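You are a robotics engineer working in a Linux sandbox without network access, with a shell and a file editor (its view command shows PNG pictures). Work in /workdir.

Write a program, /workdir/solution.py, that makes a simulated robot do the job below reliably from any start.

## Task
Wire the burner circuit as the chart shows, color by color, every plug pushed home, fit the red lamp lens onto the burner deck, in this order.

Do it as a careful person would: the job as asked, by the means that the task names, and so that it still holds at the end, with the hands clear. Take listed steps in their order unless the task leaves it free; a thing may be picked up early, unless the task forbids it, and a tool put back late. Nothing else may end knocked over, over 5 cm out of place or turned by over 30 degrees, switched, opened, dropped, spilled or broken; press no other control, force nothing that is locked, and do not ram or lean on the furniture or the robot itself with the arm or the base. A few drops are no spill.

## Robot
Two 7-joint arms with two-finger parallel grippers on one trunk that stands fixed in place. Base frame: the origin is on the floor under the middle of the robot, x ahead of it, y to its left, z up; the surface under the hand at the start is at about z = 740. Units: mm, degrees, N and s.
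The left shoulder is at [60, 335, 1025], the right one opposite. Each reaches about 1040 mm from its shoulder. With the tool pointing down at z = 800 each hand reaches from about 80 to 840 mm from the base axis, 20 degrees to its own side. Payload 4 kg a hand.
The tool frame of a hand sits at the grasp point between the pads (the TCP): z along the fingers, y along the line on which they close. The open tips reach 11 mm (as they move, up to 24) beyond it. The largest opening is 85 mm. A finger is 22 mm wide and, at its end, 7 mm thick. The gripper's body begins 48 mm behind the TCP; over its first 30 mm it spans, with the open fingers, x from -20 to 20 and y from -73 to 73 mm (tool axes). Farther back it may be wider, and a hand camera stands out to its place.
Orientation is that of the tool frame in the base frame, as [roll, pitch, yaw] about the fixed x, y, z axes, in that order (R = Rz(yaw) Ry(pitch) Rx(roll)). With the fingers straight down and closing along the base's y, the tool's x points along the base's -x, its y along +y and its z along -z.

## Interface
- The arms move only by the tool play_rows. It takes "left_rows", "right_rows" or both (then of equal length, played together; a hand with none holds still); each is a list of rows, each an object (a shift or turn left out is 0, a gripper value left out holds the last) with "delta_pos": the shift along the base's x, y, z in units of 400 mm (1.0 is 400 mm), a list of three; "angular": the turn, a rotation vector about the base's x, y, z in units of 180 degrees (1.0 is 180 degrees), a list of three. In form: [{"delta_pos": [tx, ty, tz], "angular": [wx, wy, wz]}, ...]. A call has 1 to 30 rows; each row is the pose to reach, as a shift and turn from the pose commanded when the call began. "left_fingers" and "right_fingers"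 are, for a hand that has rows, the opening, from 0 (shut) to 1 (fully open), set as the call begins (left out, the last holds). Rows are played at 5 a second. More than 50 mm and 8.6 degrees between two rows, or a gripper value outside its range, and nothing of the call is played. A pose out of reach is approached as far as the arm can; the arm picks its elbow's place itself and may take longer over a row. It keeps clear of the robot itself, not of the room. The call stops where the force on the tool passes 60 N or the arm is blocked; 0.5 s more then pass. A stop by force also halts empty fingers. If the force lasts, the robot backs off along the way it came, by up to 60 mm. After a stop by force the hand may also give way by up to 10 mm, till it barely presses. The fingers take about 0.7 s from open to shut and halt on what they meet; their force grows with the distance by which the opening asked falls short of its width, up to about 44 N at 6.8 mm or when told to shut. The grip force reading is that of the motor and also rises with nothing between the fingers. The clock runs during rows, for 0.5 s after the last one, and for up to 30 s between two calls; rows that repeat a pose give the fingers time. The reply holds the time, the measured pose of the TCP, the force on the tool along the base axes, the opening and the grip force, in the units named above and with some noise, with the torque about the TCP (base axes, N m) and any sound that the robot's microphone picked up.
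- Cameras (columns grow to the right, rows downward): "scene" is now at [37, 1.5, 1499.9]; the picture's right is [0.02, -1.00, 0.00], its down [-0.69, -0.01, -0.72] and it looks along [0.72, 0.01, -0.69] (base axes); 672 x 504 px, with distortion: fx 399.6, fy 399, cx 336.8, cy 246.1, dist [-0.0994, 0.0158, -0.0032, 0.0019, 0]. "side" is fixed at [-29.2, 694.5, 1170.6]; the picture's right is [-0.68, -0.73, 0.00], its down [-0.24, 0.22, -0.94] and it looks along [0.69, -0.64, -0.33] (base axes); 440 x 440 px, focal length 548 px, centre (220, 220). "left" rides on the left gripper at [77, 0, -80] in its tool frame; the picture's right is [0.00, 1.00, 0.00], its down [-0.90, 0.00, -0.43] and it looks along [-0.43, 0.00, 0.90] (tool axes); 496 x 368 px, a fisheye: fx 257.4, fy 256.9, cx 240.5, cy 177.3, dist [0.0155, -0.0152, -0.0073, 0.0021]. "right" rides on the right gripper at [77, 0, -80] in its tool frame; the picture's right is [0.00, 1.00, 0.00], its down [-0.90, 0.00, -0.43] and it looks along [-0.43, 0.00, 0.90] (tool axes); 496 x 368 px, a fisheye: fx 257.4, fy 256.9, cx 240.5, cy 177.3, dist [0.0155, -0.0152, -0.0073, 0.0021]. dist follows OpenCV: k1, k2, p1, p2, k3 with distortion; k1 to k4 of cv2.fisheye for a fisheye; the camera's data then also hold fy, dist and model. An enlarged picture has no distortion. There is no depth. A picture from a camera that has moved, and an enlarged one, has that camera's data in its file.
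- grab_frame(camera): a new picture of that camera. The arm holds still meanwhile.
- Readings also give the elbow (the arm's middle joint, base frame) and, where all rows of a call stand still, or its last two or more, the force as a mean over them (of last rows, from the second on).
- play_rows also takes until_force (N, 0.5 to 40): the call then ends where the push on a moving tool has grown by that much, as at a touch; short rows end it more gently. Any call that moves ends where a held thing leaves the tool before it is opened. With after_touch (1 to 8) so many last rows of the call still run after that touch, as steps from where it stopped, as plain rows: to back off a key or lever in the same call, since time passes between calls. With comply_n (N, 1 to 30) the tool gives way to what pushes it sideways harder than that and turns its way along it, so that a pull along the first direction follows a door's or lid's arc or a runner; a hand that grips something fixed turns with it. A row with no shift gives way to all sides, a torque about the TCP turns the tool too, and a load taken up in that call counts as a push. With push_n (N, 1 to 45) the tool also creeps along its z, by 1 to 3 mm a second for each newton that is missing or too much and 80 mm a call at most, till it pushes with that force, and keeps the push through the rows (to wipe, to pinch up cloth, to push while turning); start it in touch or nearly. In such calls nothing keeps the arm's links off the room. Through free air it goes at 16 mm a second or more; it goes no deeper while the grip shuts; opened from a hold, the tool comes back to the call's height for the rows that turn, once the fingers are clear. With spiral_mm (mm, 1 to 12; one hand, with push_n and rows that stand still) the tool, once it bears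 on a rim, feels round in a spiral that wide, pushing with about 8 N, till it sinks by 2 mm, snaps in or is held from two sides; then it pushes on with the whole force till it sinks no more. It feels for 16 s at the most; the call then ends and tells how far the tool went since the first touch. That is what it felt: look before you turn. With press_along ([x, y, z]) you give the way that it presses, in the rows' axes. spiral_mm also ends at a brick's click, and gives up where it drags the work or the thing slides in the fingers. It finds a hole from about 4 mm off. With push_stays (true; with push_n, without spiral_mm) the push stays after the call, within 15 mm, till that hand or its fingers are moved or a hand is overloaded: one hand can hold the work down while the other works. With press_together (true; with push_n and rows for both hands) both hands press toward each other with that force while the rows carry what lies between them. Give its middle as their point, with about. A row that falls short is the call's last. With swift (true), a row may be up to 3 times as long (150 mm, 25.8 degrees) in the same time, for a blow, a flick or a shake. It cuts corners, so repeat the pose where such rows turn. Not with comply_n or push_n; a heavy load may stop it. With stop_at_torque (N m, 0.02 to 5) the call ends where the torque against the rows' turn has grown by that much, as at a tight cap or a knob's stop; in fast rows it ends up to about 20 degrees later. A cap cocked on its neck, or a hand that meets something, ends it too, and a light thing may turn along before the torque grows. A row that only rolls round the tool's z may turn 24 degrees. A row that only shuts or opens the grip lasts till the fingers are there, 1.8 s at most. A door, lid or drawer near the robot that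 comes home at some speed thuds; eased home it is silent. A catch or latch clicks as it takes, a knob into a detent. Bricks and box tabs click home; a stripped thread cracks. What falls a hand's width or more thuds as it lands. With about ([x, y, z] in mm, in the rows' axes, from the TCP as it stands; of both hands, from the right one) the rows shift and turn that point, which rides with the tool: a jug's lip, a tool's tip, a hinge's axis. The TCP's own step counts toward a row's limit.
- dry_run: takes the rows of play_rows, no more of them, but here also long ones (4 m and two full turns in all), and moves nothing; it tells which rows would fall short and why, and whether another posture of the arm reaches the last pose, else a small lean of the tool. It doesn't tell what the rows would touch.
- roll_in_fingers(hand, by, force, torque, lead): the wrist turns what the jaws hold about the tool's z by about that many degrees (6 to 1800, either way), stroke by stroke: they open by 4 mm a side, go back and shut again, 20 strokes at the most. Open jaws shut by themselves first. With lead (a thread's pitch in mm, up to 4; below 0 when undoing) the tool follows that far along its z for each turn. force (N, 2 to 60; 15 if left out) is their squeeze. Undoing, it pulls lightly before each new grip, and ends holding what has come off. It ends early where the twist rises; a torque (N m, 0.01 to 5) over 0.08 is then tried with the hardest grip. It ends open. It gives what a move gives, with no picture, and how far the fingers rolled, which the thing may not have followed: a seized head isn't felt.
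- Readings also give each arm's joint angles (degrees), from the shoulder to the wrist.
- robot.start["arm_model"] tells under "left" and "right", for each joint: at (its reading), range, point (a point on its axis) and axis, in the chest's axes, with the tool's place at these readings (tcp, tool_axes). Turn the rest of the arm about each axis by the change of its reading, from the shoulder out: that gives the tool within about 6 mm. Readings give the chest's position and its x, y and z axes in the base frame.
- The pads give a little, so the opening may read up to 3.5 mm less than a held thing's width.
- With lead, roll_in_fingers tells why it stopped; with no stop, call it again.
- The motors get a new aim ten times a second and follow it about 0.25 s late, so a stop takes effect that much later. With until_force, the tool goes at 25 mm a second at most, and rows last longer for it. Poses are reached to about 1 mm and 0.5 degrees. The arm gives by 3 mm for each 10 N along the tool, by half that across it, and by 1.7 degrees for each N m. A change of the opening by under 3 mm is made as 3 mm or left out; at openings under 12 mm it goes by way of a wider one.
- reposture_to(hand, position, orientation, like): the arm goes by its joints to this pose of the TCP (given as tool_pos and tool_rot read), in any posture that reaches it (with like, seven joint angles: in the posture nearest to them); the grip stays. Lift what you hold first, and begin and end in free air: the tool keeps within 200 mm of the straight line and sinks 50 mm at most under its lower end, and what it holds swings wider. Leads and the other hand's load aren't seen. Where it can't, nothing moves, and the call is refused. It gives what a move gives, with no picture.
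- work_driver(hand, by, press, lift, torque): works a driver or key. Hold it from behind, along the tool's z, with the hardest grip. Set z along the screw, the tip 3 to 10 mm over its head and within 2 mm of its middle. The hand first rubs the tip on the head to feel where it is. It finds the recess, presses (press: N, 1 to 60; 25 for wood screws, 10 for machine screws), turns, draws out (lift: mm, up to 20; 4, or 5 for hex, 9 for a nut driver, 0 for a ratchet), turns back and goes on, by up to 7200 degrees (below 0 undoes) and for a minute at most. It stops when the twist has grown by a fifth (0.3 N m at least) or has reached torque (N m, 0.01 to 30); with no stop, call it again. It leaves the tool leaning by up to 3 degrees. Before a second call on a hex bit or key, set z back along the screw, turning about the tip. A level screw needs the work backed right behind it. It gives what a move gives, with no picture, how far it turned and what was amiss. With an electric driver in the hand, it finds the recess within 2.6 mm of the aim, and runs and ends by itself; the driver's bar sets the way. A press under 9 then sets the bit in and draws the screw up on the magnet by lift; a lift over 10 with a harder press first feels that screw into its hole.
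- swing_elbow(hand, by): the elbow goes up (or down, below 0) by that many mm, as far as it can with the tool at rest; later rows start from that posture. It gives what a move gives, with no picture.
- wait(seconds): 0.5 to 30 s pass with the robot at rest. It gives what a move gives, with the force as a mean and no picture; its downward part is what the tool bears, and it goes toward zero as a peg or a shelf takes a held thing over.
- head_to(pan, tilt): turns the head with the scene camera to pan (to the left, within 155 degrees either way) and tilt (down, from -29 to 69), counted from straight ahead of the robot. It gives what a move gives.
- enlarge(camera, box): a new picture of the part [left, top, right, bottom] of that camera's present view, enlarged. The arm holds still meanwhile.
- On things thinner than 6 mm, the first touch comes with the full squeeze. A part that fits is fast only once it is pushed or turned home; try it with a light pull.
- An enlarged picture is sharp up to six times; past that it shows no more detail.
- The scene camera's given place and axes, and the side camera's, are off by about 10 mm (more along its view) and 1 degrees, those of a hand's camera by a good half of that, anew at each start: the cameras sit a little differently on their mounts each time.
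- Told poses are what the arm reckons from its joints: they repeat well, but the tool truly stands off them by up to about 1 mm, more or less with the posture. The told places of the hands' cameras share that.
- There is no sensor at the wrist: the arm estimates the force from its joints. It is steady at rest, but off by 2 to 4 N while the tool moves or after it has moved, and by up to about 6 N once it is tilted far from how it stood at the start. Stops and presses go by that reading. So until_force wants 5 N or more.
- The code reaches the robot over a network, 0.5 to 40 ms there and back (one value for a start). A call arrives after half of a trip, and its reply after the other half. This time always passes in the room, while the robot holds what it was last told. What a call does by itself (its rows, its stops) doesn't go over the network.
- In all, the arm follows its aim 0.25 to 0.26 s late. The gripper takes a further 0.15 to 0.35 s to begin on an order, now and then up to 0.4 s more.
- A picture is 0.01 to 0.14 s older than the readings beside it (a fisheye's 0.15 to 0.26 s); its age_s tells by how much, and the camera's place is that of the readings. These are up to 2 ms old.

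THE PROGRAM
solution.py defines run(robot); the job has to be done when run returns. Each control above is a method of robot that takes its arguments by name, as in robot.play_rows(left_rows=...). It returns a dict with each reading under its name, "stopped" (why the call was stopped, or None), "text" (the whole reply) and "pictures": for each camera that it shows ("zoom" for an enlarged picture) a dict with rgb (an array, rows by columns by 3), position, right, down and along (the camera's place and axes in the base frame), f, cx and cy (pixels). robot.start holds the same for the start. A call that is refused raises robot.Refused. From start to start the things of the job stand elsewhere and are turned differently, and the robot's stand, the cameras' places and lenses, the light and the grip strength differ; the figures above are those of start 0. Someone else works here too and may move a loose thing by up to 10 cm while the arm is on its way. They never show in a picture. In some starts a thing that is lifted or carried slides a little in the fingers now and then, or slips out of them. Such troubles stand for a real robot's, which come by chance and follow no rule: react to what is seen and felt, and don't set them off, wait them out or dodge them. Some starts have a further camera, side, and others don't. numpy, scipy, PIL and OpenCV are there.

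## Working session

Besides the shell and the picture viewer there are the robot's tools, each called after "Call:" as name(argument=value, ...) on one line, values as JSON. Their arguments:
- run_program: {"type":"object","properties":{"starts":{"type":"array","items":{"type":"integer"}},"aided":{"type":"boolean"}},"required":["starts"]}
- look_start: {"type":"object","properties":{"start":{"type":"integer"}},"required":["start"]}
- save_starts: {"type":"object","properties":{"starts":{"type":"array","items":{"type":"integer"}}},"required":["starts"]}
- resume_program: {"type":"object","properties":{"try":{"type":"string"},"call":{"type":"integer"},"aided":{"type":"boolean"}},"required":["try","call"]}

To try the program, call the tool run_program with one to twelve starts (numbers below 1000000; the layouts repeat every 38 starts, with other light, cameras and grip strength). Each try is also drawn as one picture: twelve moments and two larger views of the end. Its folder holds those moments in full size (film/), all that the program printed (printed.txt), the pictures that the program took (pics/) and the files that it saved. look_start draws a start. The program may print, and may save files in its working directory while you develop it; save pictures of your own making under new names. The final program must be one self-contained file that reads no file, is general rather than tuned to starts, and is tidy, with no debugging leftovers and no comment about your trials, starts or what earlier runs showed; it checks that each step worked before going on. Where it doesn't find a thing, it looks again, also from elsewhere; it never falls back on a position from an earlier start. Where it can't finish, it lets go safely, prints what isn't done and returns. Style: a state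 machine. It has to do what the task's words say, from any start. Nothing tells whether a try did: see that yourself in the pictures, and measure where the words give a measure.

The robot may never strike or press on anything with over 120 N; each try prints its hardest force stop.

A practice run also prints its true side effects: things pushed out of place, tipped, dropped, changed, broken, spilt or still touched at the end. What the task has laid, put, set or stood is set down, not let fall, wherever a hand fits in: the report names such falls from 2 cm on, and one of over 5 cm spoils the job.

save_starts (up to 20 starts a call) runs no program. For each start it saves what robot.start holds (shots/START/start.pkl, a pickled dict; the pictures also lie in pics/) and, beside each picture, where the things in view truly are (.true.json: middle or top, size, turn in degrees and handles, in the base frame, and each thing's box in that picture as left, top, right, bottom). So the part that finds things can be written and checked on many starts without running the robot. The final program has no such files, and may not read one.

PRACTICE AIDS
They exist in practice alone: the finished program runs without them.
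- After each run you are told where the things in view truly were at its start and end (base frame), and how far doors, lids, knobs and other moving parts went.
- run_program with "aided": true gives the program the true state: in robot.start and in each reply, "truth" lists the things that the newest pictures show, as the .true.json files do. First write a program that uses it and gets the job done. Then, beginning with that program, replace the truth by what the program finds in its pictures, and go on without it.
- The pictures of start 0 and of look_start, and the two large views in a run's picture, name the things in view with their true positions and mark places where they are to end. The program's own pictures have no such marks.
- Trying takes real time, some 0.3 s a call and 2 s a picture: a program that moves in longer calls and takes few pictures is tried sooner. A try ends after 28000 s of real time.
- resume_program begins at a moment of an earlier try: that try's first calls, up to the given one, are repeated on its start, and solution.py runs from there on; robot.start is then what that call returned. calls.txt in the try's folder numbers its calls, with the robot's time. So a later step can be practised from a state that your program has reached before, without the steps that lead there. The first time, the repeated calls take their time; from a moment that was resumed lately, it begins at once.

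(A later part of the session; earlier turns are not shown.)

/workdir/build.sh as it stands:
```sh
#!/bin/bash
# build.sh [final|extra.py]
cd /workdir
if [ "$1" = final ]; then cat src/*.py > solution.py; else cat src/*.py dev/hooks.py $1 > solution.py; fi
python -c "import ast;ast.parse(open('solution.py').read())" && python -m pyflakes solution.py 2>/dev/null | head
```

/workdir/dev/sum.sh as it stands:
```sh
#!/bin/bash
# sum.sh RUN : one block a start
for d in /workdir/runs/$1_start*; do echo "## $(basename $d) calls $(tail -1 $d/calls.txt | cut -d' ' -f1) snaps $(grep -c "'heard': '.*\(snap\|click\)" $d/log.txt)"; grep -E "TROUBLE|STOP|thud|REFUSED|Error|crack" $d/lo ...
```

```bash
cd /workdir && cp -r src src_v5 && ./build.sh && tail -3 solution.py && cat src/b_vision.py
```

```text
    g.__name__ = name; setattr(Job, name, g)
for _n in 'survey calibrate find_wire inspect_wire grasp_wire lay_wire check_work turn_lens lift_wire catch_plug change_over measure_plugs insert_plug check_wires hang_wire unplug reseat recover find_lens inspect_lens raise_lens lift_lens fit_lens check_lens give_up finish'.split():
    if hasattr(Job, _n): _state(_n)

# ---------------------------------------------------------------- pictures

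class View:
    """An enlarged picture with its camera; mount is the camera's offset from its told pose."""

    def __init__(self, name, picture, mount, hands=()):
        self.name = name
        self.rgb = cv2.GaussianBlur(picture["rgb"].astype(np.float32), (0, 0), 0.8)
        self.told = Frame(vec(*picture["position"]),
                          np.array([picture["right"], picture["down"], picture["along"]], float).T)
        self.focal = picture["f"]
        self.centre = vec(picture["cx"], picture["cy"])
        self.mount = mount
        self.hands = hands
        self.maps = {}

    def camera(self, mount=None):
        mount = self.mount if mount is None else mount
        return Frame(self.told.outer(mount[:3]), self.told.axes @ spin(mount[3:]))

    def project(self, points, mount=None):
        local = self.camera(mount).inner(points)
        return local[..., :2] / np.maximum(local[..., 2:], 1.0) * self.focal + self.centre

    def rays(self, pixels):
        flat = (pixels - self.centre) / self.focal
        return unit(np.concatenate([flat, np.ones_like(flat[..., :1])], -1)) @ self.camera().axes.T

    def on_level(self, pixels, height):
        origin, rays = self.camera().origin, self.rays(pixels)
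        return origin + rays * (height - origin[2]) / np.minimum(rays[..., 2:], -1e-3)

    def scale(self, point):
        """Pixels for each mm at that place."""
        return self.focal / max(self.camera().inner(point)[2], 1.0)

    def shows(self, points, margin=3):
        pixels = self.project(points)
        return np.all((pixels > margin) & (pixels < vec(*self.rgb.shape[1::-1]) - margin), -1)

    @cached_property
    def fingers(self):
        """A mask of the pixels that the fingers cover."""
        mask = np.zeros(self.rgb.shape[:2], np.float32)
        for tool, opening in self.hands:
            for half, thick, end in ((FINGER_HALF + 0.7, 8, FINGER_TIP + 0.7), (8, 14, 19), (16, 26, -22)):
                for side in (-1, 1):
                    faces = side * (opening / 2 + vec(-0.7, thick))
                    corners = tool.outer(grid((-half, half), faces, (end - 45, end)))
                    if self.camera().inner(corners)[:, 2].min() > 10:
                        cv2.fillConvexPoly(mask, cv2.convexHull(self.project(corners).round().astype(np.int32)), 1)
        return mask

    def hidden(self, points):
        """Which points lie behind a finger or outside the picture."""
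        return self.sample(self.fingers, points, outside=1.0) > 0.5

    @staticmethod
    def read(image, pixels, outside=0.0):
        return map_coordinates(image, [pixels[..., 1], pixels[..., 0]], order=1, cval=outside)

    def sample(self, image, points, outside=0.0):
        return self.read(image, self.project(points), outside)

    def paint(self, colour):
        """How much each pixel has the colour, from 0 to 1."""
        if colour not in self.maps:
            hue, saturation, value = cv2.split(cv2.cvtColor(self.rgb, cv2.COLOR_RGB2HSV))
            if colour == "black":
                usual = np.percentile(value, 70)
                share = ramp(value / usual, 0.62, 0.36) * ramp(saturation * value, 34, 18)
            else:
                middle, width = HUES[colour]
                off = (hue - middle + 180) % 360 - 180
                share = np.exp(-0.5 * (off / width) ** 4) * ramp(saturation, 0.22, 0.45) * ramp(value, 15, 35)
            self.maps[colour] = share.astype(np.float32)
        return self.maps[colour]

    def slopes(self, blur):
        """The products xx, xy and yy of the colours' slopes, scaled so that a clear edge gives about 1."""
        smooth = cv2.GaussianBlur(self.rgb, (0, 0), blur)
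        dy, dx = (slope * blur for slope in np.gradient(smooth, axis=(0, 1)))
        xx, xy, yy = ((a * b).sum(2) for a, b in ((dx, dx), (dx, dy), (dy, dy)))
        return [part / (xx + yy + 40) for part in (xx, xy, yy)]


# ---------------------------------------------------------------- plugs in pictures

# Groups of (along, across) probes round a plug, each with the weight of its colour.
PLUG_PROBES = (
    (0.55, grid((-2, -7, -12, -17, -22), (-3.6, 0, 3.6))),
    (0.15, grid((-26, -29), (-1.5, 1.5))),
    (0.30, grid((-35, -38, -41), (0,))),
    (-0.25, grid((-3, -9, -15, -21), (8.5,))),
    (-0.25, grid((-3, -9, -15, -21), (-8.5,))),
    (-0.30, grid((-33, -38), (-5.5, 5.5))),
    (-0.45, grid((3, 8), (-3.6, 0, 3.6))),
)
PROBE_PLACES = np.concatenate([places for _, places in PLUG_PROBES])
PROBE_WEIGHTS = np.concatenate([np.full(len(places), weight / len(places)) for weight, places in PLUG_PROBES])


def plug_scores(view, colour, shoulders, axes):
    """How well plugs in these poses explain the picture; 1 is a perfect match."""
    scores = np.empty(len(shoulders))
    for first in range(0, len(shoulders), 20000):
        part = slice(first, first + 20000)
        shoulder, axis = shoulders[part, None], axes[part, None]
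        across = np.cross(axis, unit(shoulder - view.camera().origin))
        sine = np.linalg.norm(across, axis=-1, keepdims=True).clip(0.3, 1)
        past_rim = (PROBE_PLACES[:, :1] > 0) * BODY_RADIUS * np.sqrt(1 - sine ** 2) / sine
        points = shoulder + axis * (PROBE_PLACES[:, :1] + past_rim) + unit(across) * PROBE_PLACES[:, 1:]
        scores[part] = view.sample(view.paint(colour), points) @ PROBE_WEIGHTS
    return scores


def coloured_pixels(view, colour, scale, spacing):
    """Pixels, about spacing mm apart, that could be in the middle of a plug."""
    smooth = cv2.GaussianBlur(view.paint(colour), (0, 0), 2.0 * scale)
    surround = cv2.GaussianBlur(view.paint(colour), (0, 0), 10.0 * scale)
    free = cv2.GaussianBlur(view.fingers, (0, 0), 2.0 * scale) < 0.1
    step = max(1, int(spacing * scale))
    rows, columns = np.nonzero((free & (smooth > 0.5) & (smooth > surround + 0.1))[::step, ::step])
    return np.stack([columns, rows], 1) * float(step)


def best_plugs(views, colour, middles, directions, level=False, count=6):
    """The best distinct plugs with the middle of the body at one of middles."""
    def rate(middle, axis):
        return np.mean([plug_scores(view, colour, middle + 12 * axis, axis) for view in views], 0)

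    middle, axis = np.repeat(middles, len(directions), 0), np.tile(directions, (len(middles), 1))
    scores = rate(middle, axis)
    free = vec(1, 1, 0 if level else 1)
    noise = np.random.default_rng(0)
    found = []
    while len(found) < count and len(scores) and scores.max() > 0.25:
        best = scores.argmax()
        place, way = middle[best], axis[best]
        for spread in (2.0, 1.2, 0.7):
            places = place + noise.normal(0, spread, (400, 3)) * free
            ways = unit(way + noise.normal(0, spread / 18, (400, 3)) * free)
            top = np.argsort(rate(places, ways))[-20:]
            place, way = places[top].mean(0), unit(ways[top].mean(0))
        scores[np.linalg.norm(middle - middle[best], axis=1) < 10] = 0
        if all(length(other.at(-12) - place) > 9 for other in found):
            found.append(Part(place + 12 * way, way, float(rate(place[None], way[None])[0])))
    return sorted(found, key=lambda plug: -plug.score)


def lying_plugs(view, colour, near, reach, admits):
    """Plugs that lie level at the height of near, within reach of it and at places that admits lets through."""
    middles = view.on_level(coloured_pixels(view, colour, view.scale(near), 2.5), near[2])
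    middles = middles[np.all(abs(middles - near) < reach, 1) & admits(middles)]
    return best_plugs([view], colour, middles, heading(np.arange(0.0, 360, 12)), level=True)


def hanging_plug(views, colour, near, reach):
    """The plug that hangs within reach of a place, from two or more views, or None."""
    first = views[0]
    eye = first.camera().origin
    rays = first.rays(coloured_pixels(first, colour, first.scale(near), 2.5))
    depths = length(near - eye) + np.arange(-reach, reach, 2.5)
    middles = (eye + rays[:, None] * depths[:, None]).reshape(-1, 3)
    middles = middles[np.linalg.norm(middles - near, axis=1) < reach]
    for view in views[1:]:
        middles = middles[view.sample(view.paint(colour), middles) > 0.4]
    middles = middles[::1 + len(middles) // 8000]
    slopes = np.tan(np.radians(np.arange(-45, 46, 15)))
    found = best_plugs(views, colour, middles, unit(grid(slopes, slopes, (-1,))), count=3)
    return found[0] if found else None


def plug_outline(plug, eye):
    """Points on a plug's outline as seen from eye, their outward directions, and which are of the pin."""
    across = unit(np.cross(plug.axis, plug.face - eye))
    toward = unit(np.cross(plug.axis, across))
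    sight = unit(plug.face - eye)
    ahead = toward if (toward @ sight) * (plug.axis @ sight) < 0 else -toward
    points, outward, pin = [], [], []

    def add(point, direction, of_pin=False):
        points.append(point)
        outward.append(direction)
        pin.append(of_pin)

    for side in (across, -across):
        for along in np.arange(-1.0, -BODY_LENGTH, -2):
            add(plug.at(along) + side * BODY_RADIUS, side)
        slope = (BODY_RADIUS - TAIL_RADIUS) / TAPER_LENGTH
        for back in (2.5, 4, 5.5, 7):
            add(plug.at(-BODY_LENGTH - back) + side * (BODY_RADIUS - slope * back), side - slope * plug.axis)
        for share in (0.42, 0.55, 0.68, 0.8):
            rim = side * share + ahead * np.sqrt(1 - share ** 2)
            add(plug.face + rim * BODY_RADIUS, plug.axis + 0.3 * share * side)
        for share in (0.72, 0.8):
            rim = side * share - ahead * np.sqrt(1 - share ** 2)
            add(plug.at(-BODY_LENGTH - TAPER_LENGTH) + rim * TAIL_RADIUS, -plug.axis + 0.3 * share * side)
        for along in (4.5, 5.8, 7.1, 8.4, 9.7):
            add(plug.at(along) + side * PIN_RADIUS, side, True)
        for share in (0.1, 0.3):
            rim = side * share + ahead * np.sqrt(1 - share ** 2)
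            add(plug.at(PIN_LENGTH) + rim * TIP_RADIUS, plug.axis, True)
    return np.array(points), np.array(outward), np.array(pin)


# ---------------------------------------------------------------- the lens in pictures

def lens_spots(view, near, reach):
    """Places at the height of near and within reach of it that show a red patch as large and round as the lens."""
    def closed(image, radius):
        disc = cv2.getStructuringElement(cv2.MORPH_ELLIPSE, (1 + 2 * int(radius * view.scale(near)),) * 2)
        return cv2.morphologyEx(image, cv2.MORPH_CLOSE, disc)

    glare = closed(view.paint("red"), 9) * ramp(view.rgb[..., 0], 190, 225)
    red = closed(np.maximum(view.paint("red"), glare), 2.5)
    depth = cv2.distanceTransform((red > 0.5).astype(np.uint8), cv2.DIST_L2, 5)
    circle = heading(np.arange(0.0, 360, 15))[:, :2]
    spots = []
    while depth.max() > 4 * view.scale(near):
        pixel = vec(*np.unravel_index(depth.argmax(), depth.shape)[::-1])
        radius = depth.max()
        place = view.on_level(pixel, near[2])
        scale = view.scale(place)
        cv2.circle(depth, pixel.astype(int).tolist(), int(2.5 * radius), 0, -1)
        inside, outside = (view.read(red, pixel + circle * size * scale).mean() for size in (6.5, 13))
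        score = inside - outside - abs(radius / scale - 8) / 4
        if score > 0.3 and np.all(abs(place - near) < reach):
            spots.append(Part(place + UP * LENS_MIDDLE, -UP, float(score)))
    return sorted(spots, key=lambda spot: -spot.score)


def lens_outline(lens, eye):
    """Points on the lens's outline as seen from eye, their outward directions, and that all border on its colour."""
    middle = lens.at(LENS_MIDDLE)
    sight = middle - eye
    plane = crosswise(unit(sight))
    circle = heading(np.arange(0.0, 360, 7.5))[:, :2]
    rays = np.concatenate([lens.at(-back) + radius * circle @ crosswise(lens.axis) for back, radius in LENS_RINGS]) - eye
    sides = ConvexHull(rays * (sight @ sight / (rays @ sight))[:, None] @ plane.T).equations
    reaches = -sides[:, 2] / np.maximum(circle @ sides[:, :2].T, 1e-9)
    points = middle + circle * reaches.min(1)[:, None] @ plane
    return points, sides[reaches.argmin(1), :2] @ plane, np.zeros(len(points), bool)


def resting_lens(views, spots, table):
    """The lens, standing or fallen over, from its spot in each of two views; or None."""
    eyes = [view.camera().origin for view in views]
    planes = [crosswise(unit(spot - eye)) for spot, eye in zip(spots, eyes)]
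    middle = np.linalg.lstsq(np.concatenate(planes), np.concatenate([plane @ eye for plane, eye in zip(planes, eyes)]),
                             rcond=None)[0]

    def fit(axis):
        doubt = vec(0.01, 0.01, 1) if axis[2] else vec(1, 1, 0.02)
        return fit_part(views, "red", lens_outline, Part(middle - LENS_MIDDLE * axis, axis),
                        lambda lens: (lens.axis - axis) / doubt, (2.0, 1.2, 0.6, 0.3))

    lens = fit(-UP)
    if lens.score < 0.9:
        lens = max([lens, *map(fit, heading(np.arange(0.0, 360, 45)))], key=lambda lens: lens.score)
    if lens.axis[2] < -0.9 and 2.2 < lens.face[2] - table < 5:
        lens = Part(lens.at(-LENS_RINGS[1][0]), UP, lens.score)
    return lens if lens.score > 0.6 else None


# ---------------------------------------------------------------- fitting outlines

def find_edges(view, colour, points, outward, plain, reach):
    """The edges next to these outline points: their pixels, their normals and how clear each is.

    Unless a point is plain, the colour is expected on its inner side.
    """
    pixels = view.project(points)
    normals = unit(view.project(points + outward * 0.2) - pixels)
    scale = view.scale(points.mean(0))
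    spread = max(reach * scale, 1.2)
    offsets = np.arange(-np.ceil(2.5 * spread) - 2, np.ceil(2.5 * spread) + 2.1, 0.5)
    line = pixels[:, None] + normals[:, None] * offsets[:, None]
    beside = normals[:, None, ::-1] * [-1, 1] * 0.35 * scale
    band = np.stack([line - beside, line, line + beside])
    profile = np.stack([view.read(view.rgb[..., channel], band).mean(0) for channel in range(3)], -1)
    strength = np.linalg.norm(profile[:, 3:] - profile[:, :-3], axis=-1)
    offsets = offsets[3:] - 0.75
    line = pixels[:, None] + normals[:, None] * offsets[:, None]
    gap = normals[:, None] * max(0.6 * scale, 2.0)
    drop = view.read(view.paint(colour), line - gap) - view.read(view.paint(colour), line + gap)
    liking = np.where(plain[:, None], 0.6, 0.1 + 0.9 * np.clip(drop, 0, 1))
    peaks = (strength >= np.roll(strength, 1, 1)) & (strength >= np.roll(strength, -1, 1))
    merit = peaks * np.sqrt(strength) * liking * np.exp(-0.5 * (offsets / spread) ** 2)
    rows, best = np.arange(len(points)), merit[:, 1:-1].argmax(1) + 1
    before, top, after = (strength[rows, best + step] for step in (-1, 0, 1))
    offset = offsets[best] + 0.25 * np.clip((after - before) / (2 * top - before - after + 1e-6), -2, 2)
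    clear = ramp(top, 3, 14) * np.sqrt(liking[rows, best]) * ~view.hidden(points)
    return pixels + normals * offset[:, None], normals, clear


def fit_part(views, colour, outline, guess, constraints, reaches=(1.4, 0.9, 0.5, 0.3, 0.3), slack=(0.3, 0.3)):
    """Fits a part's outline to the edges in the views, each of which may be off by its slack.

    constraints(part) gives further residuals, in standard deviations. The score of the result is
    the share of the visible outline that lies on an edge, in the view where that is least.
    """
    sideways = crosswise(guess.axis)

    def posed(x):
        return Part(guess.face + x[:3], unit(guess.axis + x[3:5] @ sideways / 20))

    def drawn(x, index):
        camera = views[index].camera()
        points, outward, plain = outline(posed(x), camera.origin)
        return points + camera.axes[:, :2] @ x[5 + 3 * index:7 + 3 * index] * slack[index], outward, plain

    def misses(x, index):
        pixels, normals, _ = edges[index]
        return np.sum((views[index].project(drawn(x, index)[0]) - pixels) * normals, 1) + x[7 + 3 * index] / 2

    def residuals(x):
        parts = [constraints(posed(x)), x[5:]]
        for index, view in enumerate(views):
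            miss, soft = misses(x, index), max(0.5 * reach * view.scale(guess.face), 0.8)
            parts.append(edges[index][2] * miss / np.sqrt(1 + (miss / soft) ** 2) / 1.2)
        return np.concatenate(parts)

    x = np.zeros(5 + 3 * len(views))
    for reach in reaches:
        edges = [find_edges(view, colour, *drawn(x, index), reach) for index, view in enumerate(views)]
        x = least_squares(residuals, x, max_nfev=8).x
    shares = []
    for index, view in enumerate(views):
        close = abs(misses(x, index)) < max(0.3 * view.scale(guess.face), 1.2)
        shares.append(np.sum(close & (edges[index][2] > 0.3)) / max(np.sum(~view.hidden(drawn(x, index)[0])), 8))
    part = posed(x)
    part.score = float(min(shares))
    return part


def search_held(views, colour, outline, held, tool):
    """The pose near held, flat between the pads, that fits the edges best; both in the tool's frame."""
    part = held.out_of(tool)
    outlines = []
    for view in views:
        points, outward, plain = outline(part, view.camera().origin)
        normals = unit(view.project(points + outward * 0.2) - view.project(points))
        blur = 0.4 * view.scale(part.face)
        outlines.append((view, tool.inner(points) - held.face, normals, plain, view.slopes(blur), 2.5 * blur))

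    def rate(changes):
        swings = turn("y", changes[:, 2:])
        faces = held.face + np.insert(changes[:, :2], 1, 0, axis=1)
        total = 0
        for view, local, normals, plain, slopes, gap in outlines:
            pixels = view.project(tool.outer(local @ swings.transpose(0, 2, 1) + faces[:, None]))
            xx, xy, yy = (view.read(part, pixels) for part in slopes)
            edge = xx * normals[:, 0] ** 2 + 2 * xy * normals[:, 0] * normals[:, 1] + yy * normals[:, 1] ** 2
            inside, outside = (view.read(view.paint(colour), pixels + way * gap * normals) for way in (-1, 1))
            merit = np.where(plain, edge * (1 - 0.5 * inside), edge * (0.4 + 0.6 * np.clip(inside - outside, 0, 1)))
            total = total + ((merit - 0.3) * (view.read(view.fingers, pixels, 1.0) < 0.5)).sum(1)
        return total - np.linalg.norm(changes / vec(6, 6, 10), axis=1)

    coarse = grid(np.arange(-12, 12.1, 1), np.arange(-12, 12.1, 1), np.arange(-24, 24.1, 3))
    steps = vec(-0.7, -0.35, 0, 0.35, 0.7)
    fine = (coarse[np.argsort(rate(coarse))[-20:], None] + grid(steps, steps, steps * 3)).reshape(-1, 3)
    dx, dz, swing = fine[rate(fine).argmax()]
    return Part(held.face + vec(dx, 0, dz), turn("y", swing) @ held.axis)
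```

Call:
run_program(starts=[60,62,48,49,50,51,53,54], aided=true)

```text
start 60: the program ran to its end; ended at 837 s after 594 calls; force stops 0; side effects: none; picture: runs/034_start60/film.png
truly, at the start (base frame, mm): black wire middle [699.0, 384.0, 743.0]; black bullet plug middle [663.0, 300.0, 745.0], turned 165.0 degrees; black bullet plug middle [707.0, 293.0, 745.0], turned -4.0 degrees; red wire middle [564.0, 386.0, 743.0]; red bullet plug middle [528.0, 302.0, 745.0], turned 167.0 degrees; red bullet plug middle [571.0, 294.0, 745.0], turned 0.0 degrees; orange wire middle [403.0, 383.0, 743.0]; orange bullet plug middle [389.0, 293.0, 745.0], turned 12.0 degrees; orange bullet plug middle [433.0, 297.0, 745.0], turned 8.0 degrees; yellow wire middle [800.0, -223.0, 743.0]; yellow bullet plug middle [743.0, -151.0, 745.0], turned 28.0 degrees; yellow bullet plug middle [784.0, -133.0, 745.0], turned 28.0 degrees; blue wire middle [432.0, -302.0, 743.0]; blue bullet plug middle [431.0, -211.0, 745.0], turned 150.0 degrees; blue bullet plug middle [474.0, -221.0, 745.0], turned -2.0 degrees; burner deck middle [598.0, 45.0, 764.0], turned -90.0 degrees
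truly, at the end (base frame, mm): black wire middle [642.0, 173.0, 798.0]; black bullet plug middle [598.0, 131.0, 791.0], turned 177.0 degrees; black bullet plug middle [624.0, 195.0, 787.0], turned 177.0 degrees; red wire middle [616.0, 140.0, 806.0]; red bullet plug middle [578.0, 195.0, 787.0], turned -166.0 degrees; red bullet plug middle [564.0, 131.0, 791.0], turned 109.0 degrees; orange wire middle [646.0, 110.0, 795.0]; orange bullet plug middle [598.0, 103.0, 791.0], turned -121.0 degrees; orange bullet plug middle [657.0, 77.0, 787.0], turned 112.0 degrees; yellow wire middle [650.0, 55.0, 817.0]; yellow bullet plug middle [619.0, 17.0, 787.0], turned 6.0 degrees; yellow bullet plug middle [598.0, 75.0, 791.0], turned 101.0 degrees; blue wire middle [616.0, 62.0, 827.0]; blue bullet plug middle [585.0, 17.0, 787.0], turned -4.0 degrees; blue bullet plug middle [564.0, 75.0, 791.0], turned 103.0 degrees; burner deck middle [598.0, 45.0, 764.0], turned -90.0 degrees

start 62: the program ran to its end; ended at 845 s after 606 calls; force stops 0; side effects: none; picture: runs/034_start62/film.png
truly, at the start (base frame, mm): black wire middle [686.0, 338.0, 743.0]; black bullet plug middle [713.0, 251.0, 745.0], turned -154.0 degrees; black bullet plug middle [751.0, 274.0, 745.0], turned 37.0 degrees; red wire middle [507.0, 419.0, 744.0]; red bullet plug middle [524.0, 329.0, 746.0], turned 68.0 degrees; red bullet plug middle [567.0, 351.0, 746.0], turned 167.0 degrees; orange wire middle [528.0, 357.0, 743.0]; orange bullet plug middle [486.0, 276.0, 745.0], turned -7.0 degrees; orange bullet plug middle [529.0, 266.0, 745.0], turned -9.0 degrees; yellow wire middle [609.0, -309.0, 743.0]; yellow bullet plug middle [640.0, -222.0, 745.0],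 turned -30.0 degrees; yellow bullet plug middle [677.0, -246.0, 745.0], turned -29.0 degrees; blue wire middle [499.0, -303.0, 743.0]; blue bullet plug middle [485.0, -212.0, 745.0], turned 159.0 degrees; blue bullet plug middle [529.0, -217.0, 745.0], turned 6.0 degrees; burner deck middle [548.0, 45.0, 764.0], turned -90.0 degrees
truly, at the end (base frame, mm): black wire middle [594.0, 152.0, 803.0]; black bullet plug middle [574.0, 195.0, 787.0], turned -172.0 degrees; black bullet plug middle [548.0, 131.0, 791.0], turned 112.0 degrees; red wire middle [567.0, 162.0, 829.0]; red bullet plug middle [528.0, 195.0, 787.0], turned -118.0 degrees; red bullet plug middle [514.0, 131.0, 791.0], turned 108.0 degrees; orange wire middle [615.0, 121.0, 804.0]; orange bullet plug middle [548.0, 103.0, 791.0], turned -119.0 degrees; orange bullet plug middle [607.0, 77.0, 787.0], turned 111.0 degrees; yellow wire middle [601.0, 56.0, 821.0]; yellow bullet plug middle [569.0, 17.0, 787.0], turned -2.0 degrees; yellow bullet plug middle [548.0, 75.0, 791.0], turned 109.0 degrees; blue wire middle [567.0, 62.0, 828.0]; blue bullet plug middle [535.0, 17.0, 787.0], turned -13.0 degrees; blue bullet plug middle [514.0, 75.0, 791.0], turned 106.0 degrees; burner deck middle [548.0, 45.0, 764.0], turned -90.0 degrees

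start 48: the program ran to its end; ended at 825 s after 599 calls; force stops 0; side effects: none; picture: runs/034_start48/film.png
truly, at the start (base frame, mm): black wire middle [759.0, 250.0, 743.0]; black bullet plug middle [758.0, 159.0, 745.0], turned -173.0 degrees; black bullet plug middle [801.0, 169.0, 745.0], turned 18.0 degrees; red wire middle [616.0, 318.0, 743.0]; red bullet plug middle [647.0, 232.0, 745.0], turned -150.0 degrees; red bullet plug middle [684.0, 257.0, 745.0], turned 44.0 degrees; orange wire middle [518.0, 393.0, 743.0]; orange bullet plug middle [515.0, 302.0, 745.0], turned 19.0 degrees; orange bullet plug middle [558.0, 311.0, 745.0], turned 15.0 degrees; yellow wire middle [720.0, -349.0, 743.0]; yellow bullet plug middle [693.0, -261.0, 745.0], turned 7.0 degrees; yellow bullet plug middle [737.0, -259.0, 745.0], turned 7.0 degrees; blue wire middle [504.0, -338.0, 743.0]; blue bullet plug middle [521.0, -248.0, 745.0], turned 139.0 degrees; blue bullet plug middle [561.0, -267.0, 745.0], turned -14.0 degrees; burner deck middle [648.0, -5.0, 764.0], turned -90.0 degrees
truly, at the end (base frame, mm): black wire middle [690.0, 123.0, 799.0]; black bullet plug middle [648.0, 81.0, 791.0], turned 175.0 degrees; black bullet plug middle [674.0, 145.0, 787.0], turned 179.0 degrees; red wire middle [666.0, 89.0, 805.0]; red bullet plug middle [628.0, 145.0, 787.0], turned -164.0 degrees; red bullet plug middle [614.0, 81.0, 791.0], turned 106.0 degrees; orange wire middle [697.0, 60.0, 795.0]; orange bullet plug middle [648.0, 53.0, 791.0], turned -117.0 degrees; orange bullet plug middle [707.0, 27.0, 787.0], turned 109.0 degrees; yellow wire middle [700.0, 4.0, 817.0]; yellow bullet plug middle [669.0, -33.0, 787.0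], turned 10.0 degrees; yellow bullet plug middle [648.0, 25.0, 791.0], turned 109.0 degrees; blue wire middle [667.0, 11.0, 827.0]; blue bullet plug middle [635.0, -33.0, 787.0], turned -11.0 degrees; blue bullet plug middle [614.0, 25.0, 791.0], turned 104.0 degrees; burner deck middle [648.0, -5.0, 764.0], turned -90.0 degrees

start 49: the program ran to its end; ended at 819 s after 604 calls; force stops 0; side effects: none; picture: runs/034_start49/film.png
truly, at the start (base frame, mm): black wire middle [693.0, 283.0, 743.0]; black bullet plug middle [659.0, 198.0, 745.0], turned 167.0 degrees; black bullet plug middle [703.0, 192.0, 745.0], turned -2.0 degrees; red wire middle [421.0, 204.0, 743.0]; red bullet plug middle [428.0, 113.0, 745.0], turned -166.0 degrees; red bullet plug middle [470.0, 127.0, 745.0], turned 28.0 degrees; orange wire middle [576.0, 259.0, 743.0]; orange bullet plug middle [561.0, 169.0, 745.0], turned 11.0 degrees; orange bullet plug middle [605.0, 173.0, 745.0], turned 8.0 degrees; yellow wire middle [710.0, -357.0, 743.0]; yellow bullet plug middle [659.0, -280.0, 745.0], turned 23.0 degrees; yellow bullet plug middle [702.0, -265.0, 745.0], turned 20.0 degrees; blue wire middle [577.0, -433.0, 743.0]; blue bullet plug middle [533.0, -353.0, 745.0], turned 179.0 degrees; blue bullet plug middle [575.0, -342.0, 745.0], turned 26.0 degrees; burner deck middle [598.0, -55.0, 764.0], turned -90.0 degrees
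truly, at the end (base frame, mm): black wire middle [626.0, 83.0, 863.0]; black bullet plug middle [598.0, 31.0, 791.0], turned 178.0 degrees; black bullet plug middle [624.0, 95.0, 787.0], turned 179.0 degrees; red wire middle [616.0, 45.0, 824.0]; red bullet plug middle [578.0, 95.0, 787.0], turned -164.0 degrees; red bullet plug middle [564.0, 31.0, 791.0], turned 108.0 degrees; orange wire middle [651.0, 30.0, 838.0]; orange bullet plug middle [657.0, -23.0, 787.0], turned -180.0 degrees; orange bullet plug middle [598.0, 3.0, 791.0], turned -137.0 degrees; yellow wire middle [648.0, -48.0, 809.0]; yellow bullet plug middle [619.0, -83.0, 787.0], turned -2.0 degrees; yellow bullet plug middle [598.0, -25.0, 791.0], turned 108.0 degrees; blue wire middle [617.0, -46.0, 828.0]; blue bullet plug middle [585.0, -83.0, 787.0], turned -6.0 degrees; blue bullet plug middle [564.0, -25.0, 791.0], turned 104.0 degrees; burner deck middle [598.0, -55.0, 764.0], turned -90.0 degrees
the lens has moved in the fingers

start 50: the program ran to its end; ended at 807 s after 590 calls; force stops 0; side effects: none; picture: runs/034_start50/film.png
truly, at the start (base frame, mm): black wire middle [672.0, 404.0, 743.0]; black bullet plug middle [667.0, 313.0, 745.0], turned -175.0 degrees; black bullet plug middle [711.0, 321.0, 745.0], turned 16.0 degrees; red wire middle [586.0, 366.0, 743.0]; red bullet plug middle [574.0, 275.0, 745.0], turned -177.0 degrees; red bullet plug middle [618.0, 280.0, 745.0], turned 16.0 degrees; orange wire middle [480.0, 277.0, 743.0]; orange bullet plug middle [423.0, 206.0, 745.0], turned -18.0 degrees; orange bullet plug middle [463.0, 188.0, 745.0], turned -22.0 degrees; yellow wire middle [620.0, -306.0, 743.0]; yellow bullet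 plug middle [655.0, -222.0, 745.0], turned -33.0 degrees; yellow bullet plug middle [691.0, -248.0, 745.0], turned -32.0 degrees; blue wire middle [510.0, -259.0, 743.0]; blue bullet plug middle [442.0, -197.0, 745.0], turned -162.0 degrees; blue bullet plug middle [478.0, -173.0, 745.0], turned 45.0 degrees; burner deck middle [598.0, 45.0, 764.0], turned -90.0 degrees
truly, at the end (base frame, mm): black wire middle [644.0, 152.0, 803.0]; black bullet plug middle [624.0, 195.0, 787.0], turned -172.0 degrees; black bullet plug middle [598.0, 131.0, 791.0], turned 110.0 degrees; red wire middle [610.0, 160.0, 813.0]; red bullet plug middle [578.0, 195.0, 787.0], turned -166.0 degrees; red bullet plug middle [564.0, 131.0, 791.0], turned 110.0 degrees; orange wire middle [655.0, 118.0, 806.0]; orange bullet plug middle [598.0, 103.0, 791.0], turned -120.0 degrees; orange bullet plug middle [657.0, 77.0, 787.0], turned 111.0 degrees; yellow wire middle [648.0, 54.0, 812.0]; yellow bullet plug middle [619.0, 17.0, 787.0], turned 0.0 degrees; yellow bullet plug middle [598.0, 75.0, 791.0], turned 108.0 degrees; blue wire middle [617.0, 61.0, 828.0]; blue bullet plug middle [585.0, 17.0, 787.0], turned -7.0 degrees; blue bullet plug middle [564.0, 75.0, 791.0], turned 105.0 degrees; burner deck middle [598.0, 45.0, 764.0], turned -90.0 degrees

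start 51: the program ran to its end; ended at 812 s after 596 calls; force stops 0; side effects: none; picture: runs/034_start51/film.png
truly, at the start (base frame, mm): black wire middle [743.0, 350.0, 743.0]; black bullet plug middle [687.0, 278.0, 745.0], turned 150.0 degrees; black bullet plug middle [727.0, 260.0, 745.0], turned -19.0 degrees; red wire middle [617.0, 311.0, 743.0]; red bullet plug middle [605.0, 220.0, 745.0], turned -177.0 degrees; red bullet plug middle [649.0, 225.0, 745.0], turned 16.0 degrees; orange wire middle [548.0, 323.0, 743.0]; orange bullet plug middle [517.0, 237.0, 745.0], turned 1.0 degrees; orange bullet plug middle [560.0, 233.0, 745.0], turned -3.0 degrees; yellow wire middle [716.0, -394.0, 743.0]; yellow bullet plug middle [693.0, -305.0, 745.0], turned 4.0 degrees; yellow bullet plug middle [737.0, -305.0, 745.0], turned 4.0 degrees; blue wire middle [576.0, -370.0, 743.0]; blue bullet plug middle [544.0, -283.0, 745.0], turned 170.0 degrees; blue bullet plug middle [588.0, -279.0, 745.0], turned 17.0 degrees; burner deck middle [648.0, -5.0, 764.0], turned -90.0 degrees
truly, at the end (base frame, mm): black wire middle [691.0, 105.0, 800.0]; black bullet plug middle [674.0, 145.0, 787.0], turned -171.0 degrees; black bullet plug middle [648.0, 81.0, 791.0], turned 110.0 degrees; red wire middle [628.0, 131.0, 872.0]; red bullet plug middle [614.0, 81.0, 791.0], turned -177.0 degrees; red bullet plug middle [628.0, 145.0, 787.0], turned 175.0 degrees; orange wire middle [705.0, 69.0, 809.0]; orange bullet plug middle [648.0, 53.0, 791.0], turned -119.0 degrees; orange bullet plug middle [707.0, 27.0, 787.0], turned 111.0 degrees; yellow wire middle [698.0, 3.0, 809.0]; yellow bullet plug middle [669.0, -33.0, 787.0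], turned -1.0 degrees; yellow bullet plug middle [648.0, 25.0, 791.0], turned 107.0 degrees; blue wire middle [667.0, 11.0, 828.0]; blue bullet plug middle [635.0, -33.0, 787.0], turned -4.0 degrees; blue bullet plug middle [614.0, 25.0, 791.0], turned 104.0 degrees; burner deck middle [648.0, -5.0, 764.0], turned -90.0 degrees

start 53: the program ran to its end; ended at 820 s after 591 calls; force stops 0; side effects: none; picture: runs/034_start53/film.png
truly, at the start (base frame, mm): black wire middle [835.0, 359.0, 743.0]; black bullet plug middle [774.0, 290.0, 745.0], turned 147.0 degrees; black bullet plug middle [813.0, 270.0, 745.0], turned -22.0 degrees; red wire middle [457.0, 201.0, 743.0]; red bullet plug middle [481.0, 113.0, 745.0], turned -155.0 degrees; red bullet plug middle [519.0, 134.0, 745.0], turned 39.0 degrees; orange wire middle [470.0, 365.0, 743.0]; orange bullet plug middle [490.0, 276.0, 745.0], turned 33.0 degrees; orange bullet plug middle [529.0, 296.0, 745.0], turned 30.0 degrees; yellow wire middle [747.0, -320.0, 743.0]; yellow bullet plug middle [694.0, -244.0, 745.0], turned 25.0 degrees; yellow bullet plug middle [735.0, -229.0, 745.0], turned 25.0 degrees; blue wire middle [475.0, -222.0, 743.0]; blue bullet plug middle [500.0, -134.0, 745.0], turned 134.0 degrees; blue bullet plug middle [538.0, -156.0, 745.0], turned -19.0 degrees; burner deck middle [648.0, -5.0, 764.0], turned -90.0 degrees
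truly, at the end (base frame, mm): black wire middle [694.0, 102.0, 803.0]; black bullet plug middle [674.0, 145.0, 787.0], turned -171.0 degrees; black bullet plug middle [648.0, 81.0, 791.0], turned 112.0 degrees; red wire middle [661.0, 110.0, 815.0]; red bullet plug middle [628.0, 145.0, 787.0], turned -166.0 degrees; red bullet plug middle [614.0, 81.0, 791.0], turned 110.0 degrees; orange wire middle [705.0, 69.0, 808.0]; orange bullet plug middle [648.0, 53.0, 791.0], turned -120.0 degrees; orange bullet plug middle [707.0, 27.0, 787.0], turned 111.0 degrees; yellow wire middle [701.0, 5.0, 818.0]; yellow bullet plug middle [669.0, -33.0, 787.0], turned -1.0 degrees; yellow bullet plug middle [648.0, 25.0, 791.0], turned 108.0 degrees; blue wire middle [667.0, 11.0, 828.0]; blue bullet plug middle [635.0, -33.0, 787.0], turned -5.0 degrees; blue bullet plug middle [614.0, 25.0, 791.0], turned 104.0 degrees; burner deck middle [648.0, -5.0, 764.0], turned -90.0 degrees

start 54: the program ran to its end; ended at 815 s after 593 calls; force stops 0; side effects: none; picture: runs/034_start54/film.png
truly, at the start (base frame, mm): black wire middle [709.0, 362.0, 743.0]; black bullet plug middle [731.0, 273.0, 745.0], turned -158.0 degrees; black bullet plug middle [770.0, 294.0, 745.0], turned 33.0 degrees; red wire middle [606.0, 380.0, 743.0]; red bullet plug middle [589.0, 291.0, 745.0], turned 179.0 degrees; red bullet plug middle [633.0, 293.0, 745.0], turned 14.0 degrees; orange wire middle [499.0, 288.0, 743.0]; orange bullet plug middle [495.0, 197.0, 745.0], turned 18.0 degrees; orange bullet plug middle [538.0, 205.0, 745.0], turned 14.0 degrees; yellow wire middle [743.0, -389.0, 743.0]; yellow bullet plug middle [678.0, -324.0, 745.0], turned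 34.0 degrees; yellow bullet plug middle [716.0, -302.0, 745.0], turned 35.0 degrees; blue wire middle [563.0, -389.0, 743.0]; blue bullet plug middle [549.0, -298.0, 745.0], turned 159.0 degrees; blue bullet plug middle [593.0, -302.0, 745.0], turned 6.0 degrees; burner deck middle [648.0, -5.0, 764.0], turned -90.0 degrees
truly, at the end (base frame, mm): black wire middle [694.0, 102.0, 803.0]; black bullet plug middle [674.0, 145.0, 787.0], turned -171.0 degrees; black bullet plug middle [648.0, 81.0, 791.0], turned 110.0 degrees; red wire middle [661.0, 107.0, 818.0]; red bullet plug middle [628.0, 145.0, 787.0], turned -166.0 degrees; red bullet plug middle [614.0, 81.0, 791.0], turned 110.0 degrees; orange wire middle [705.0, 69.0, 808.0]; orange bullet plug middle [648.0, 53.0, 791.0], turned -118.0 degrees; orange bullet plug middle [707.0, 27.0, 788.0], turned 110.0 degrees; yellow wire middle [700.0, 5.0, 816.0]; yellow bullet plug middle [669.0, -33.0, 787.0], turned 0.0 degrees; yellow bullet plug middle [648.0, 25.0, 791.0], turned 108.0 degrees; blue wire middle [668.0, 8.0, 828.0]; blue bullet plug middle [635.0, -33.0, 787.0], turned -6.0 degrees; blue bullet plug middle [614.0, 25.0, 791.0], turned 104.0 degrees; burner deck middle [648.0, -5.0, 764.0], turned -90.0 degrees
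```

```bash
cd /workdir && bash dev/sum.sh 034 && cat dev/lg.sh && awk '/== find_lens/{f=1} f' runs/034_start49/log.txt | cut -c1-200 | tail -75
```

```text
## 034_start48 calls 599 snaps 11
## 034_start49 calls 604 snaps 11
576:!! TROUBLE fit_lens the lens has moved in the fingers
## 034_start50 calls 590 snaps 11
568:  #574 775s play R[646.  113.3 811.1] F[2. 1. 3.] w16.0 sw71 REL[ 0.6 -2.3  2.7] {'push_n': 9, 'spiral_mm': 3} {'the right too
## 034_start51 calls 596 snaps 11
## 034_start53 calls 591 snaps 11
## 034_start54 calls 593 snaps 11
## 034_start60 calls 594 snaps 11
## 034_start62 calls 606 snaps 11
407:  #408 558s play L[537.9  75.  817.6] F[-0. -2. -1.] w10.4 sw47 REL[-0.1 -0.1  4.4] {'push_n': 9, 'spiral_mm': 3} {'the left t
#!/bin/bash
# lg.sh run pattern
d=$(ls -d /workdir/runs/* | tail -1); [ "$1" != - ] && d=$(ls -d /workdir/runs/$1* | head -1)
grep -E "$2" $d/log.txt | sed -e "s/{'stopped in row[^}]*}//; s/'stopped in row[^}]*}//; s/STOP stopped in row.*/STOP/; s/'until_force'/uf/" | cut -c1-${3:-200}
== find_lens  after #533
  #534 707s repo L[ 380.2  440.4 1020.2] F[ 1. -1. -1.] w19.9 sw81 q[ -88   54 -127  125   62   81  118]   
  #535 709s repo R[ 379.6 -440.6 1020. ] F[ 1.  1. -1.] w19.6 sw81 q[ -88   54 -127  125   62   81  118]   
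   > lens_spots 0.0s 538 [([606.0, 30.0, 739.0], 0.65), ([619.0, 98.0, 739.0], 0.63)]
   > lens_spots 0.0s 541 [([387.0, -266.0, 739.0], 0.83)]
   > lens_spots 0.0s 544 [([387.0, -265.0, 739.0], 0.91), ([600.0, 32.0, 739.0], 0.68), ([620.0, 101.0, 739.0], 0.63)]
== inspect_lens  after #544
  #545 722s repo R[ 331.7 -310.8  910.7] F[2. 0. 0.] w19.6 sw78 q[ -78   57 -114  142   65   56  -32]   
  #546 723s play R[ 331.7 -310.8  910.8] F[2. 0. 0.] w29.7 sw78   
   > lens_spots 0.0s 547 [([386.0, -263.0, 739.0], 0.91)]
  #549 725s swin R[ 331.8 -310.9  910.7] F[ 1.  0. -2.] w29.7 sw50 q[ -89   38 -102  142   50   33   -8]   
  #550 727s play R[ 418.5 -235.9  910.3] F[-0. -0.  0.] w29.7 sw43   
   > lens_spots 0.0s 551 [([385.0, -265.0, 739.0], 0.88)]
   > fit_part 0.2s [548, 552] [ 386.2 -263.5  748.6] tilt 0.1 az 147 s0.90
   > fit_part 0.2s [548, 552] [ 385.1 -264.1  747. ] tilt 90.0 az 24 s0.29
   > fit_part 0.2s [548, 552] [ 385.3 -264.5  746.9] tilt 89.8 az 45 s0.27
   > fit_part 0.2s [548, 552] [ 386.2 -262.7  750.1] tilt 90.0 az 88 s0.21
   > fit_part 0.2s [548, 552] [ 387.2 -264.2  750.9] tilt 90.1 az 128 s0.29
   > fit_part 0.2s [548, 552] [ 386.6 -263.3  744.7] tilt 90.2 az 204 s0.29
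   > fit_part 0.2s [548, 552] [ 386.1 -263.7  743.9] tilt 90.2 az 221 s0.38
   > fit_part 0.2s [548, 552] [ 385.9 -263.   744.6] tilt 90.2 az 264 s0.19
   > fit_part 0.2s [548, 552] [ 385.4 -262.4  751.2] tilt 90.3 az 316 s0.25
== lift_lens  after #552
  #553 736s repo R[ 384.9 -256.7  910.8] F[-0.  1.  1.] w29.7 sw14 q[   9   23  -32  116   38   63 -142]   
  #554 738s play R[ 384.2 -257.1  844.9] F[0. 2. 2.] w29.7 sw16   
  #555 740s play R[ 385.3 -256.8  805. ] F[-1.  2.  2.] w29.7 sw16 {'until_force': 10}  
   > fit_part 0.1s [556] [ 385.8 -264.2  748.6] tilt 0.1 az 192 s0.94
  #557 742s play R[ 384.5 -257.   769.9] F[-0.  1.  2.] w29.7 sw15 {'until_force': 8}  
  #558 744s play R[ 384.6 -256.9  770. ] F[0. 1. 2.] w16.1 sw15   
== fit_lens  after #558
  #559 747s play R[ 384.3 -257.2  962.1] F[-1.  1. -1.] w16.1 sw12   
  #560 751s play L[624.8 121.6 967.6] F[-1.  0.  0.] w19.9 sw78 R[625.3  13.3 966.9] F[ 1. -1. -0.] w16.1 sw38   
   > fit_part 0.2s [561, 562] [633.2  15.  945.5] tilt 0.4 az 227 s0.97
  #563 754s play L[468.1 225.7 969.2] F[-0.  0.  0.] w19.9 sw82   
  #564 755s swin R[625.4  13.  966.5] F[ 2. -1. -1.] w16.1 sw74 q[  4  64 -87  73  86  85 -65]   
  #565 758s play R[628.4  13.1 849.6] F[ 2. -1.  0.] w16.1 sw74   
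  #566 760s play R[628.6  13.6 820.1] F[1. 1. 1.] w16.1 sw73 REL[-16.    0.5  13. ] {'until_force': 8}  
  #567 762s play R[648.2  13.  820. ] F[-2. -1. -0.] w16.1 sw74 REL[ 3.6 -0.1 12.9]   
  #568 762s play R[644.2  17.5 819.5] F[ 1. -1.  1.] w16.1 sw74 REL[-0.3  4.4 12.4]   
  #569 763s play R[640.1  13.7 820.2] F[ 2.  2. -0.] w16.1 sw74 REL[-4.4  0.6 13.1]   
  #570 764s play R[643.9   8.4 820.2] F[-1.  3.  0.] w16.1 sw74 REL[-0.6 -4.7 13.1]   
  #571 765s play R[648.4  13.2 819.5] F[-2. -1.  0.] w16.1 sw74 REL[ 3.8  0.1 12.4]   
  #572 766s play R[644.7  13.1 819.6] F[ 2. -0.  0.] w16.1 sw75 REL[ 0.1  0.  12.5]   
   > fit_part 0.1s [573] [652.5  15.2 798.2] tilt 0.2 az 158 s0.57
!! TROUBLE fit_lens the lens has moved in the fingers
== recover  after #573
== fit_lens  after #573
  #574 768s play R[644.9  12.  973.3] F[ 0. -3.  6.] w16.1 sw76   
  #575 771s play L[624.9 121.3 967.8] F[0. 0. 1.] w19.9 sw79 R[623.5  14.3 955.4] F[1. 0. 1.] w16.1 sw74   
   > fit_part 0.2s [576, 577] [631.5  15.9 934. ] tilt 1.0 az 264 s0.97
  #578 774s play L[467.9 225.1 968.4] F[ 0. -0.  1.] w19.9 sw81   
  #579 776s play R[629.1  13.  849.7] F[ 2. -1.  2.] w16.1 sw74   
  #580 778s play R[628.7  13.2 819.3] F[ 1. -0.  2.] w16.1 sw73 REL[-15.8   0.1  12.2] {'until_force': 8}  
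  #581 780s play R[649.3  12.8 820. ] F[-0. -2. -1.] w16.1 sw74 REL[ 4.8 -0.3 12.9]   
  #582 781s play R[645.4  17.9 819.4] F[ 0. -3. -1.] w16.1 sw74 REL[ 1.   4.8 12.3]   
  #583 782s play R[640.3  13.  819.9] F[ 2.  1. -2.] w16.1 sw74 REL[-4.1 -0.1 12.8]   
  #584 782s play R[645.1   8.8 820.3] F[ 0.  1. -1.] w16.1 sw74 REL[ 0.6 -4.3 13.2]   
  #585 783s play R[649.7  13.2 819.5] F[ 1. -2. -1.] w16.1 sw74 REL[ 5.2  0.1 12.4]   
  #586 784s play R[644.8  13.1 819.2] F[ 2. -2. -2.] w16.1 sw74 REL[ 0.3  0.  12.1]   
   > fit_part 0.1s [587] [652.7  15.4 797.8] tilt 0.2 az 260 s0.77
  #588 787s play R[645.5  13.6 808.7] F[ 0. -1.  7.] w16.1 sw74 REL[1.1 0.9 1.7] {'push_n': 7}  
  #589 789s play R[645.4  13.  807.3] F[ 3. -1. 18.] w16.1 sw73 REL[1.4 0.5 0.4] {'push_n': 18} {'heard': 'snap'} 
  #590 792s play R[645.8  13.  807.5] F[4. 0. 2.] w15.7 sw73 REL[1.4 0.3 0.5] {'push_n': 2}  
  #591 793s play R[644.6  13.2 807.2] F[ 3. -1.  1.] w22.8 sw73 REL[0.2 0.5 0.2]   
  #592 795s play R[644.7  12.9 831.3] F[ 1.  1. -0.] w22.8 sw73   
  #593 798s play R[592.    1.3 950.9] F[ 2. -1. -2.] w22.8 sw72   
== check_work  after #593
  #594 798s play L[468.2 224.7 968.3] F[ 0. -0.  0.] w19.9 sw81   
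  #595 810s repo R[ 467.3 -235.1  968.4] F[ 1. -1. -1.] w22.8 sw80 q[ -59   61 -109  127   77   58  141]   
== finish  after #600
  #601 813s play L[468.2 224.7 968.3] F[-1. -0.  0.] w30.1 sw81   
  #602 815s repo L[ 379.8  439.9 1020.6] F[ 1.  1. -1.] w30.1 sw81 q[ -88   53 -127  125   62   81  118]   
  #603 817s play R[ 467.4 -235.1  968.4] F[ 2.  0. -1.] w30.1 sw80   
  #604 819s repo R[ 379.7 -440.4 1019.7] F[ 2.  1. -0.] w30.1 sw81 q[ -88   54 -127  125   62   81  118]   
```

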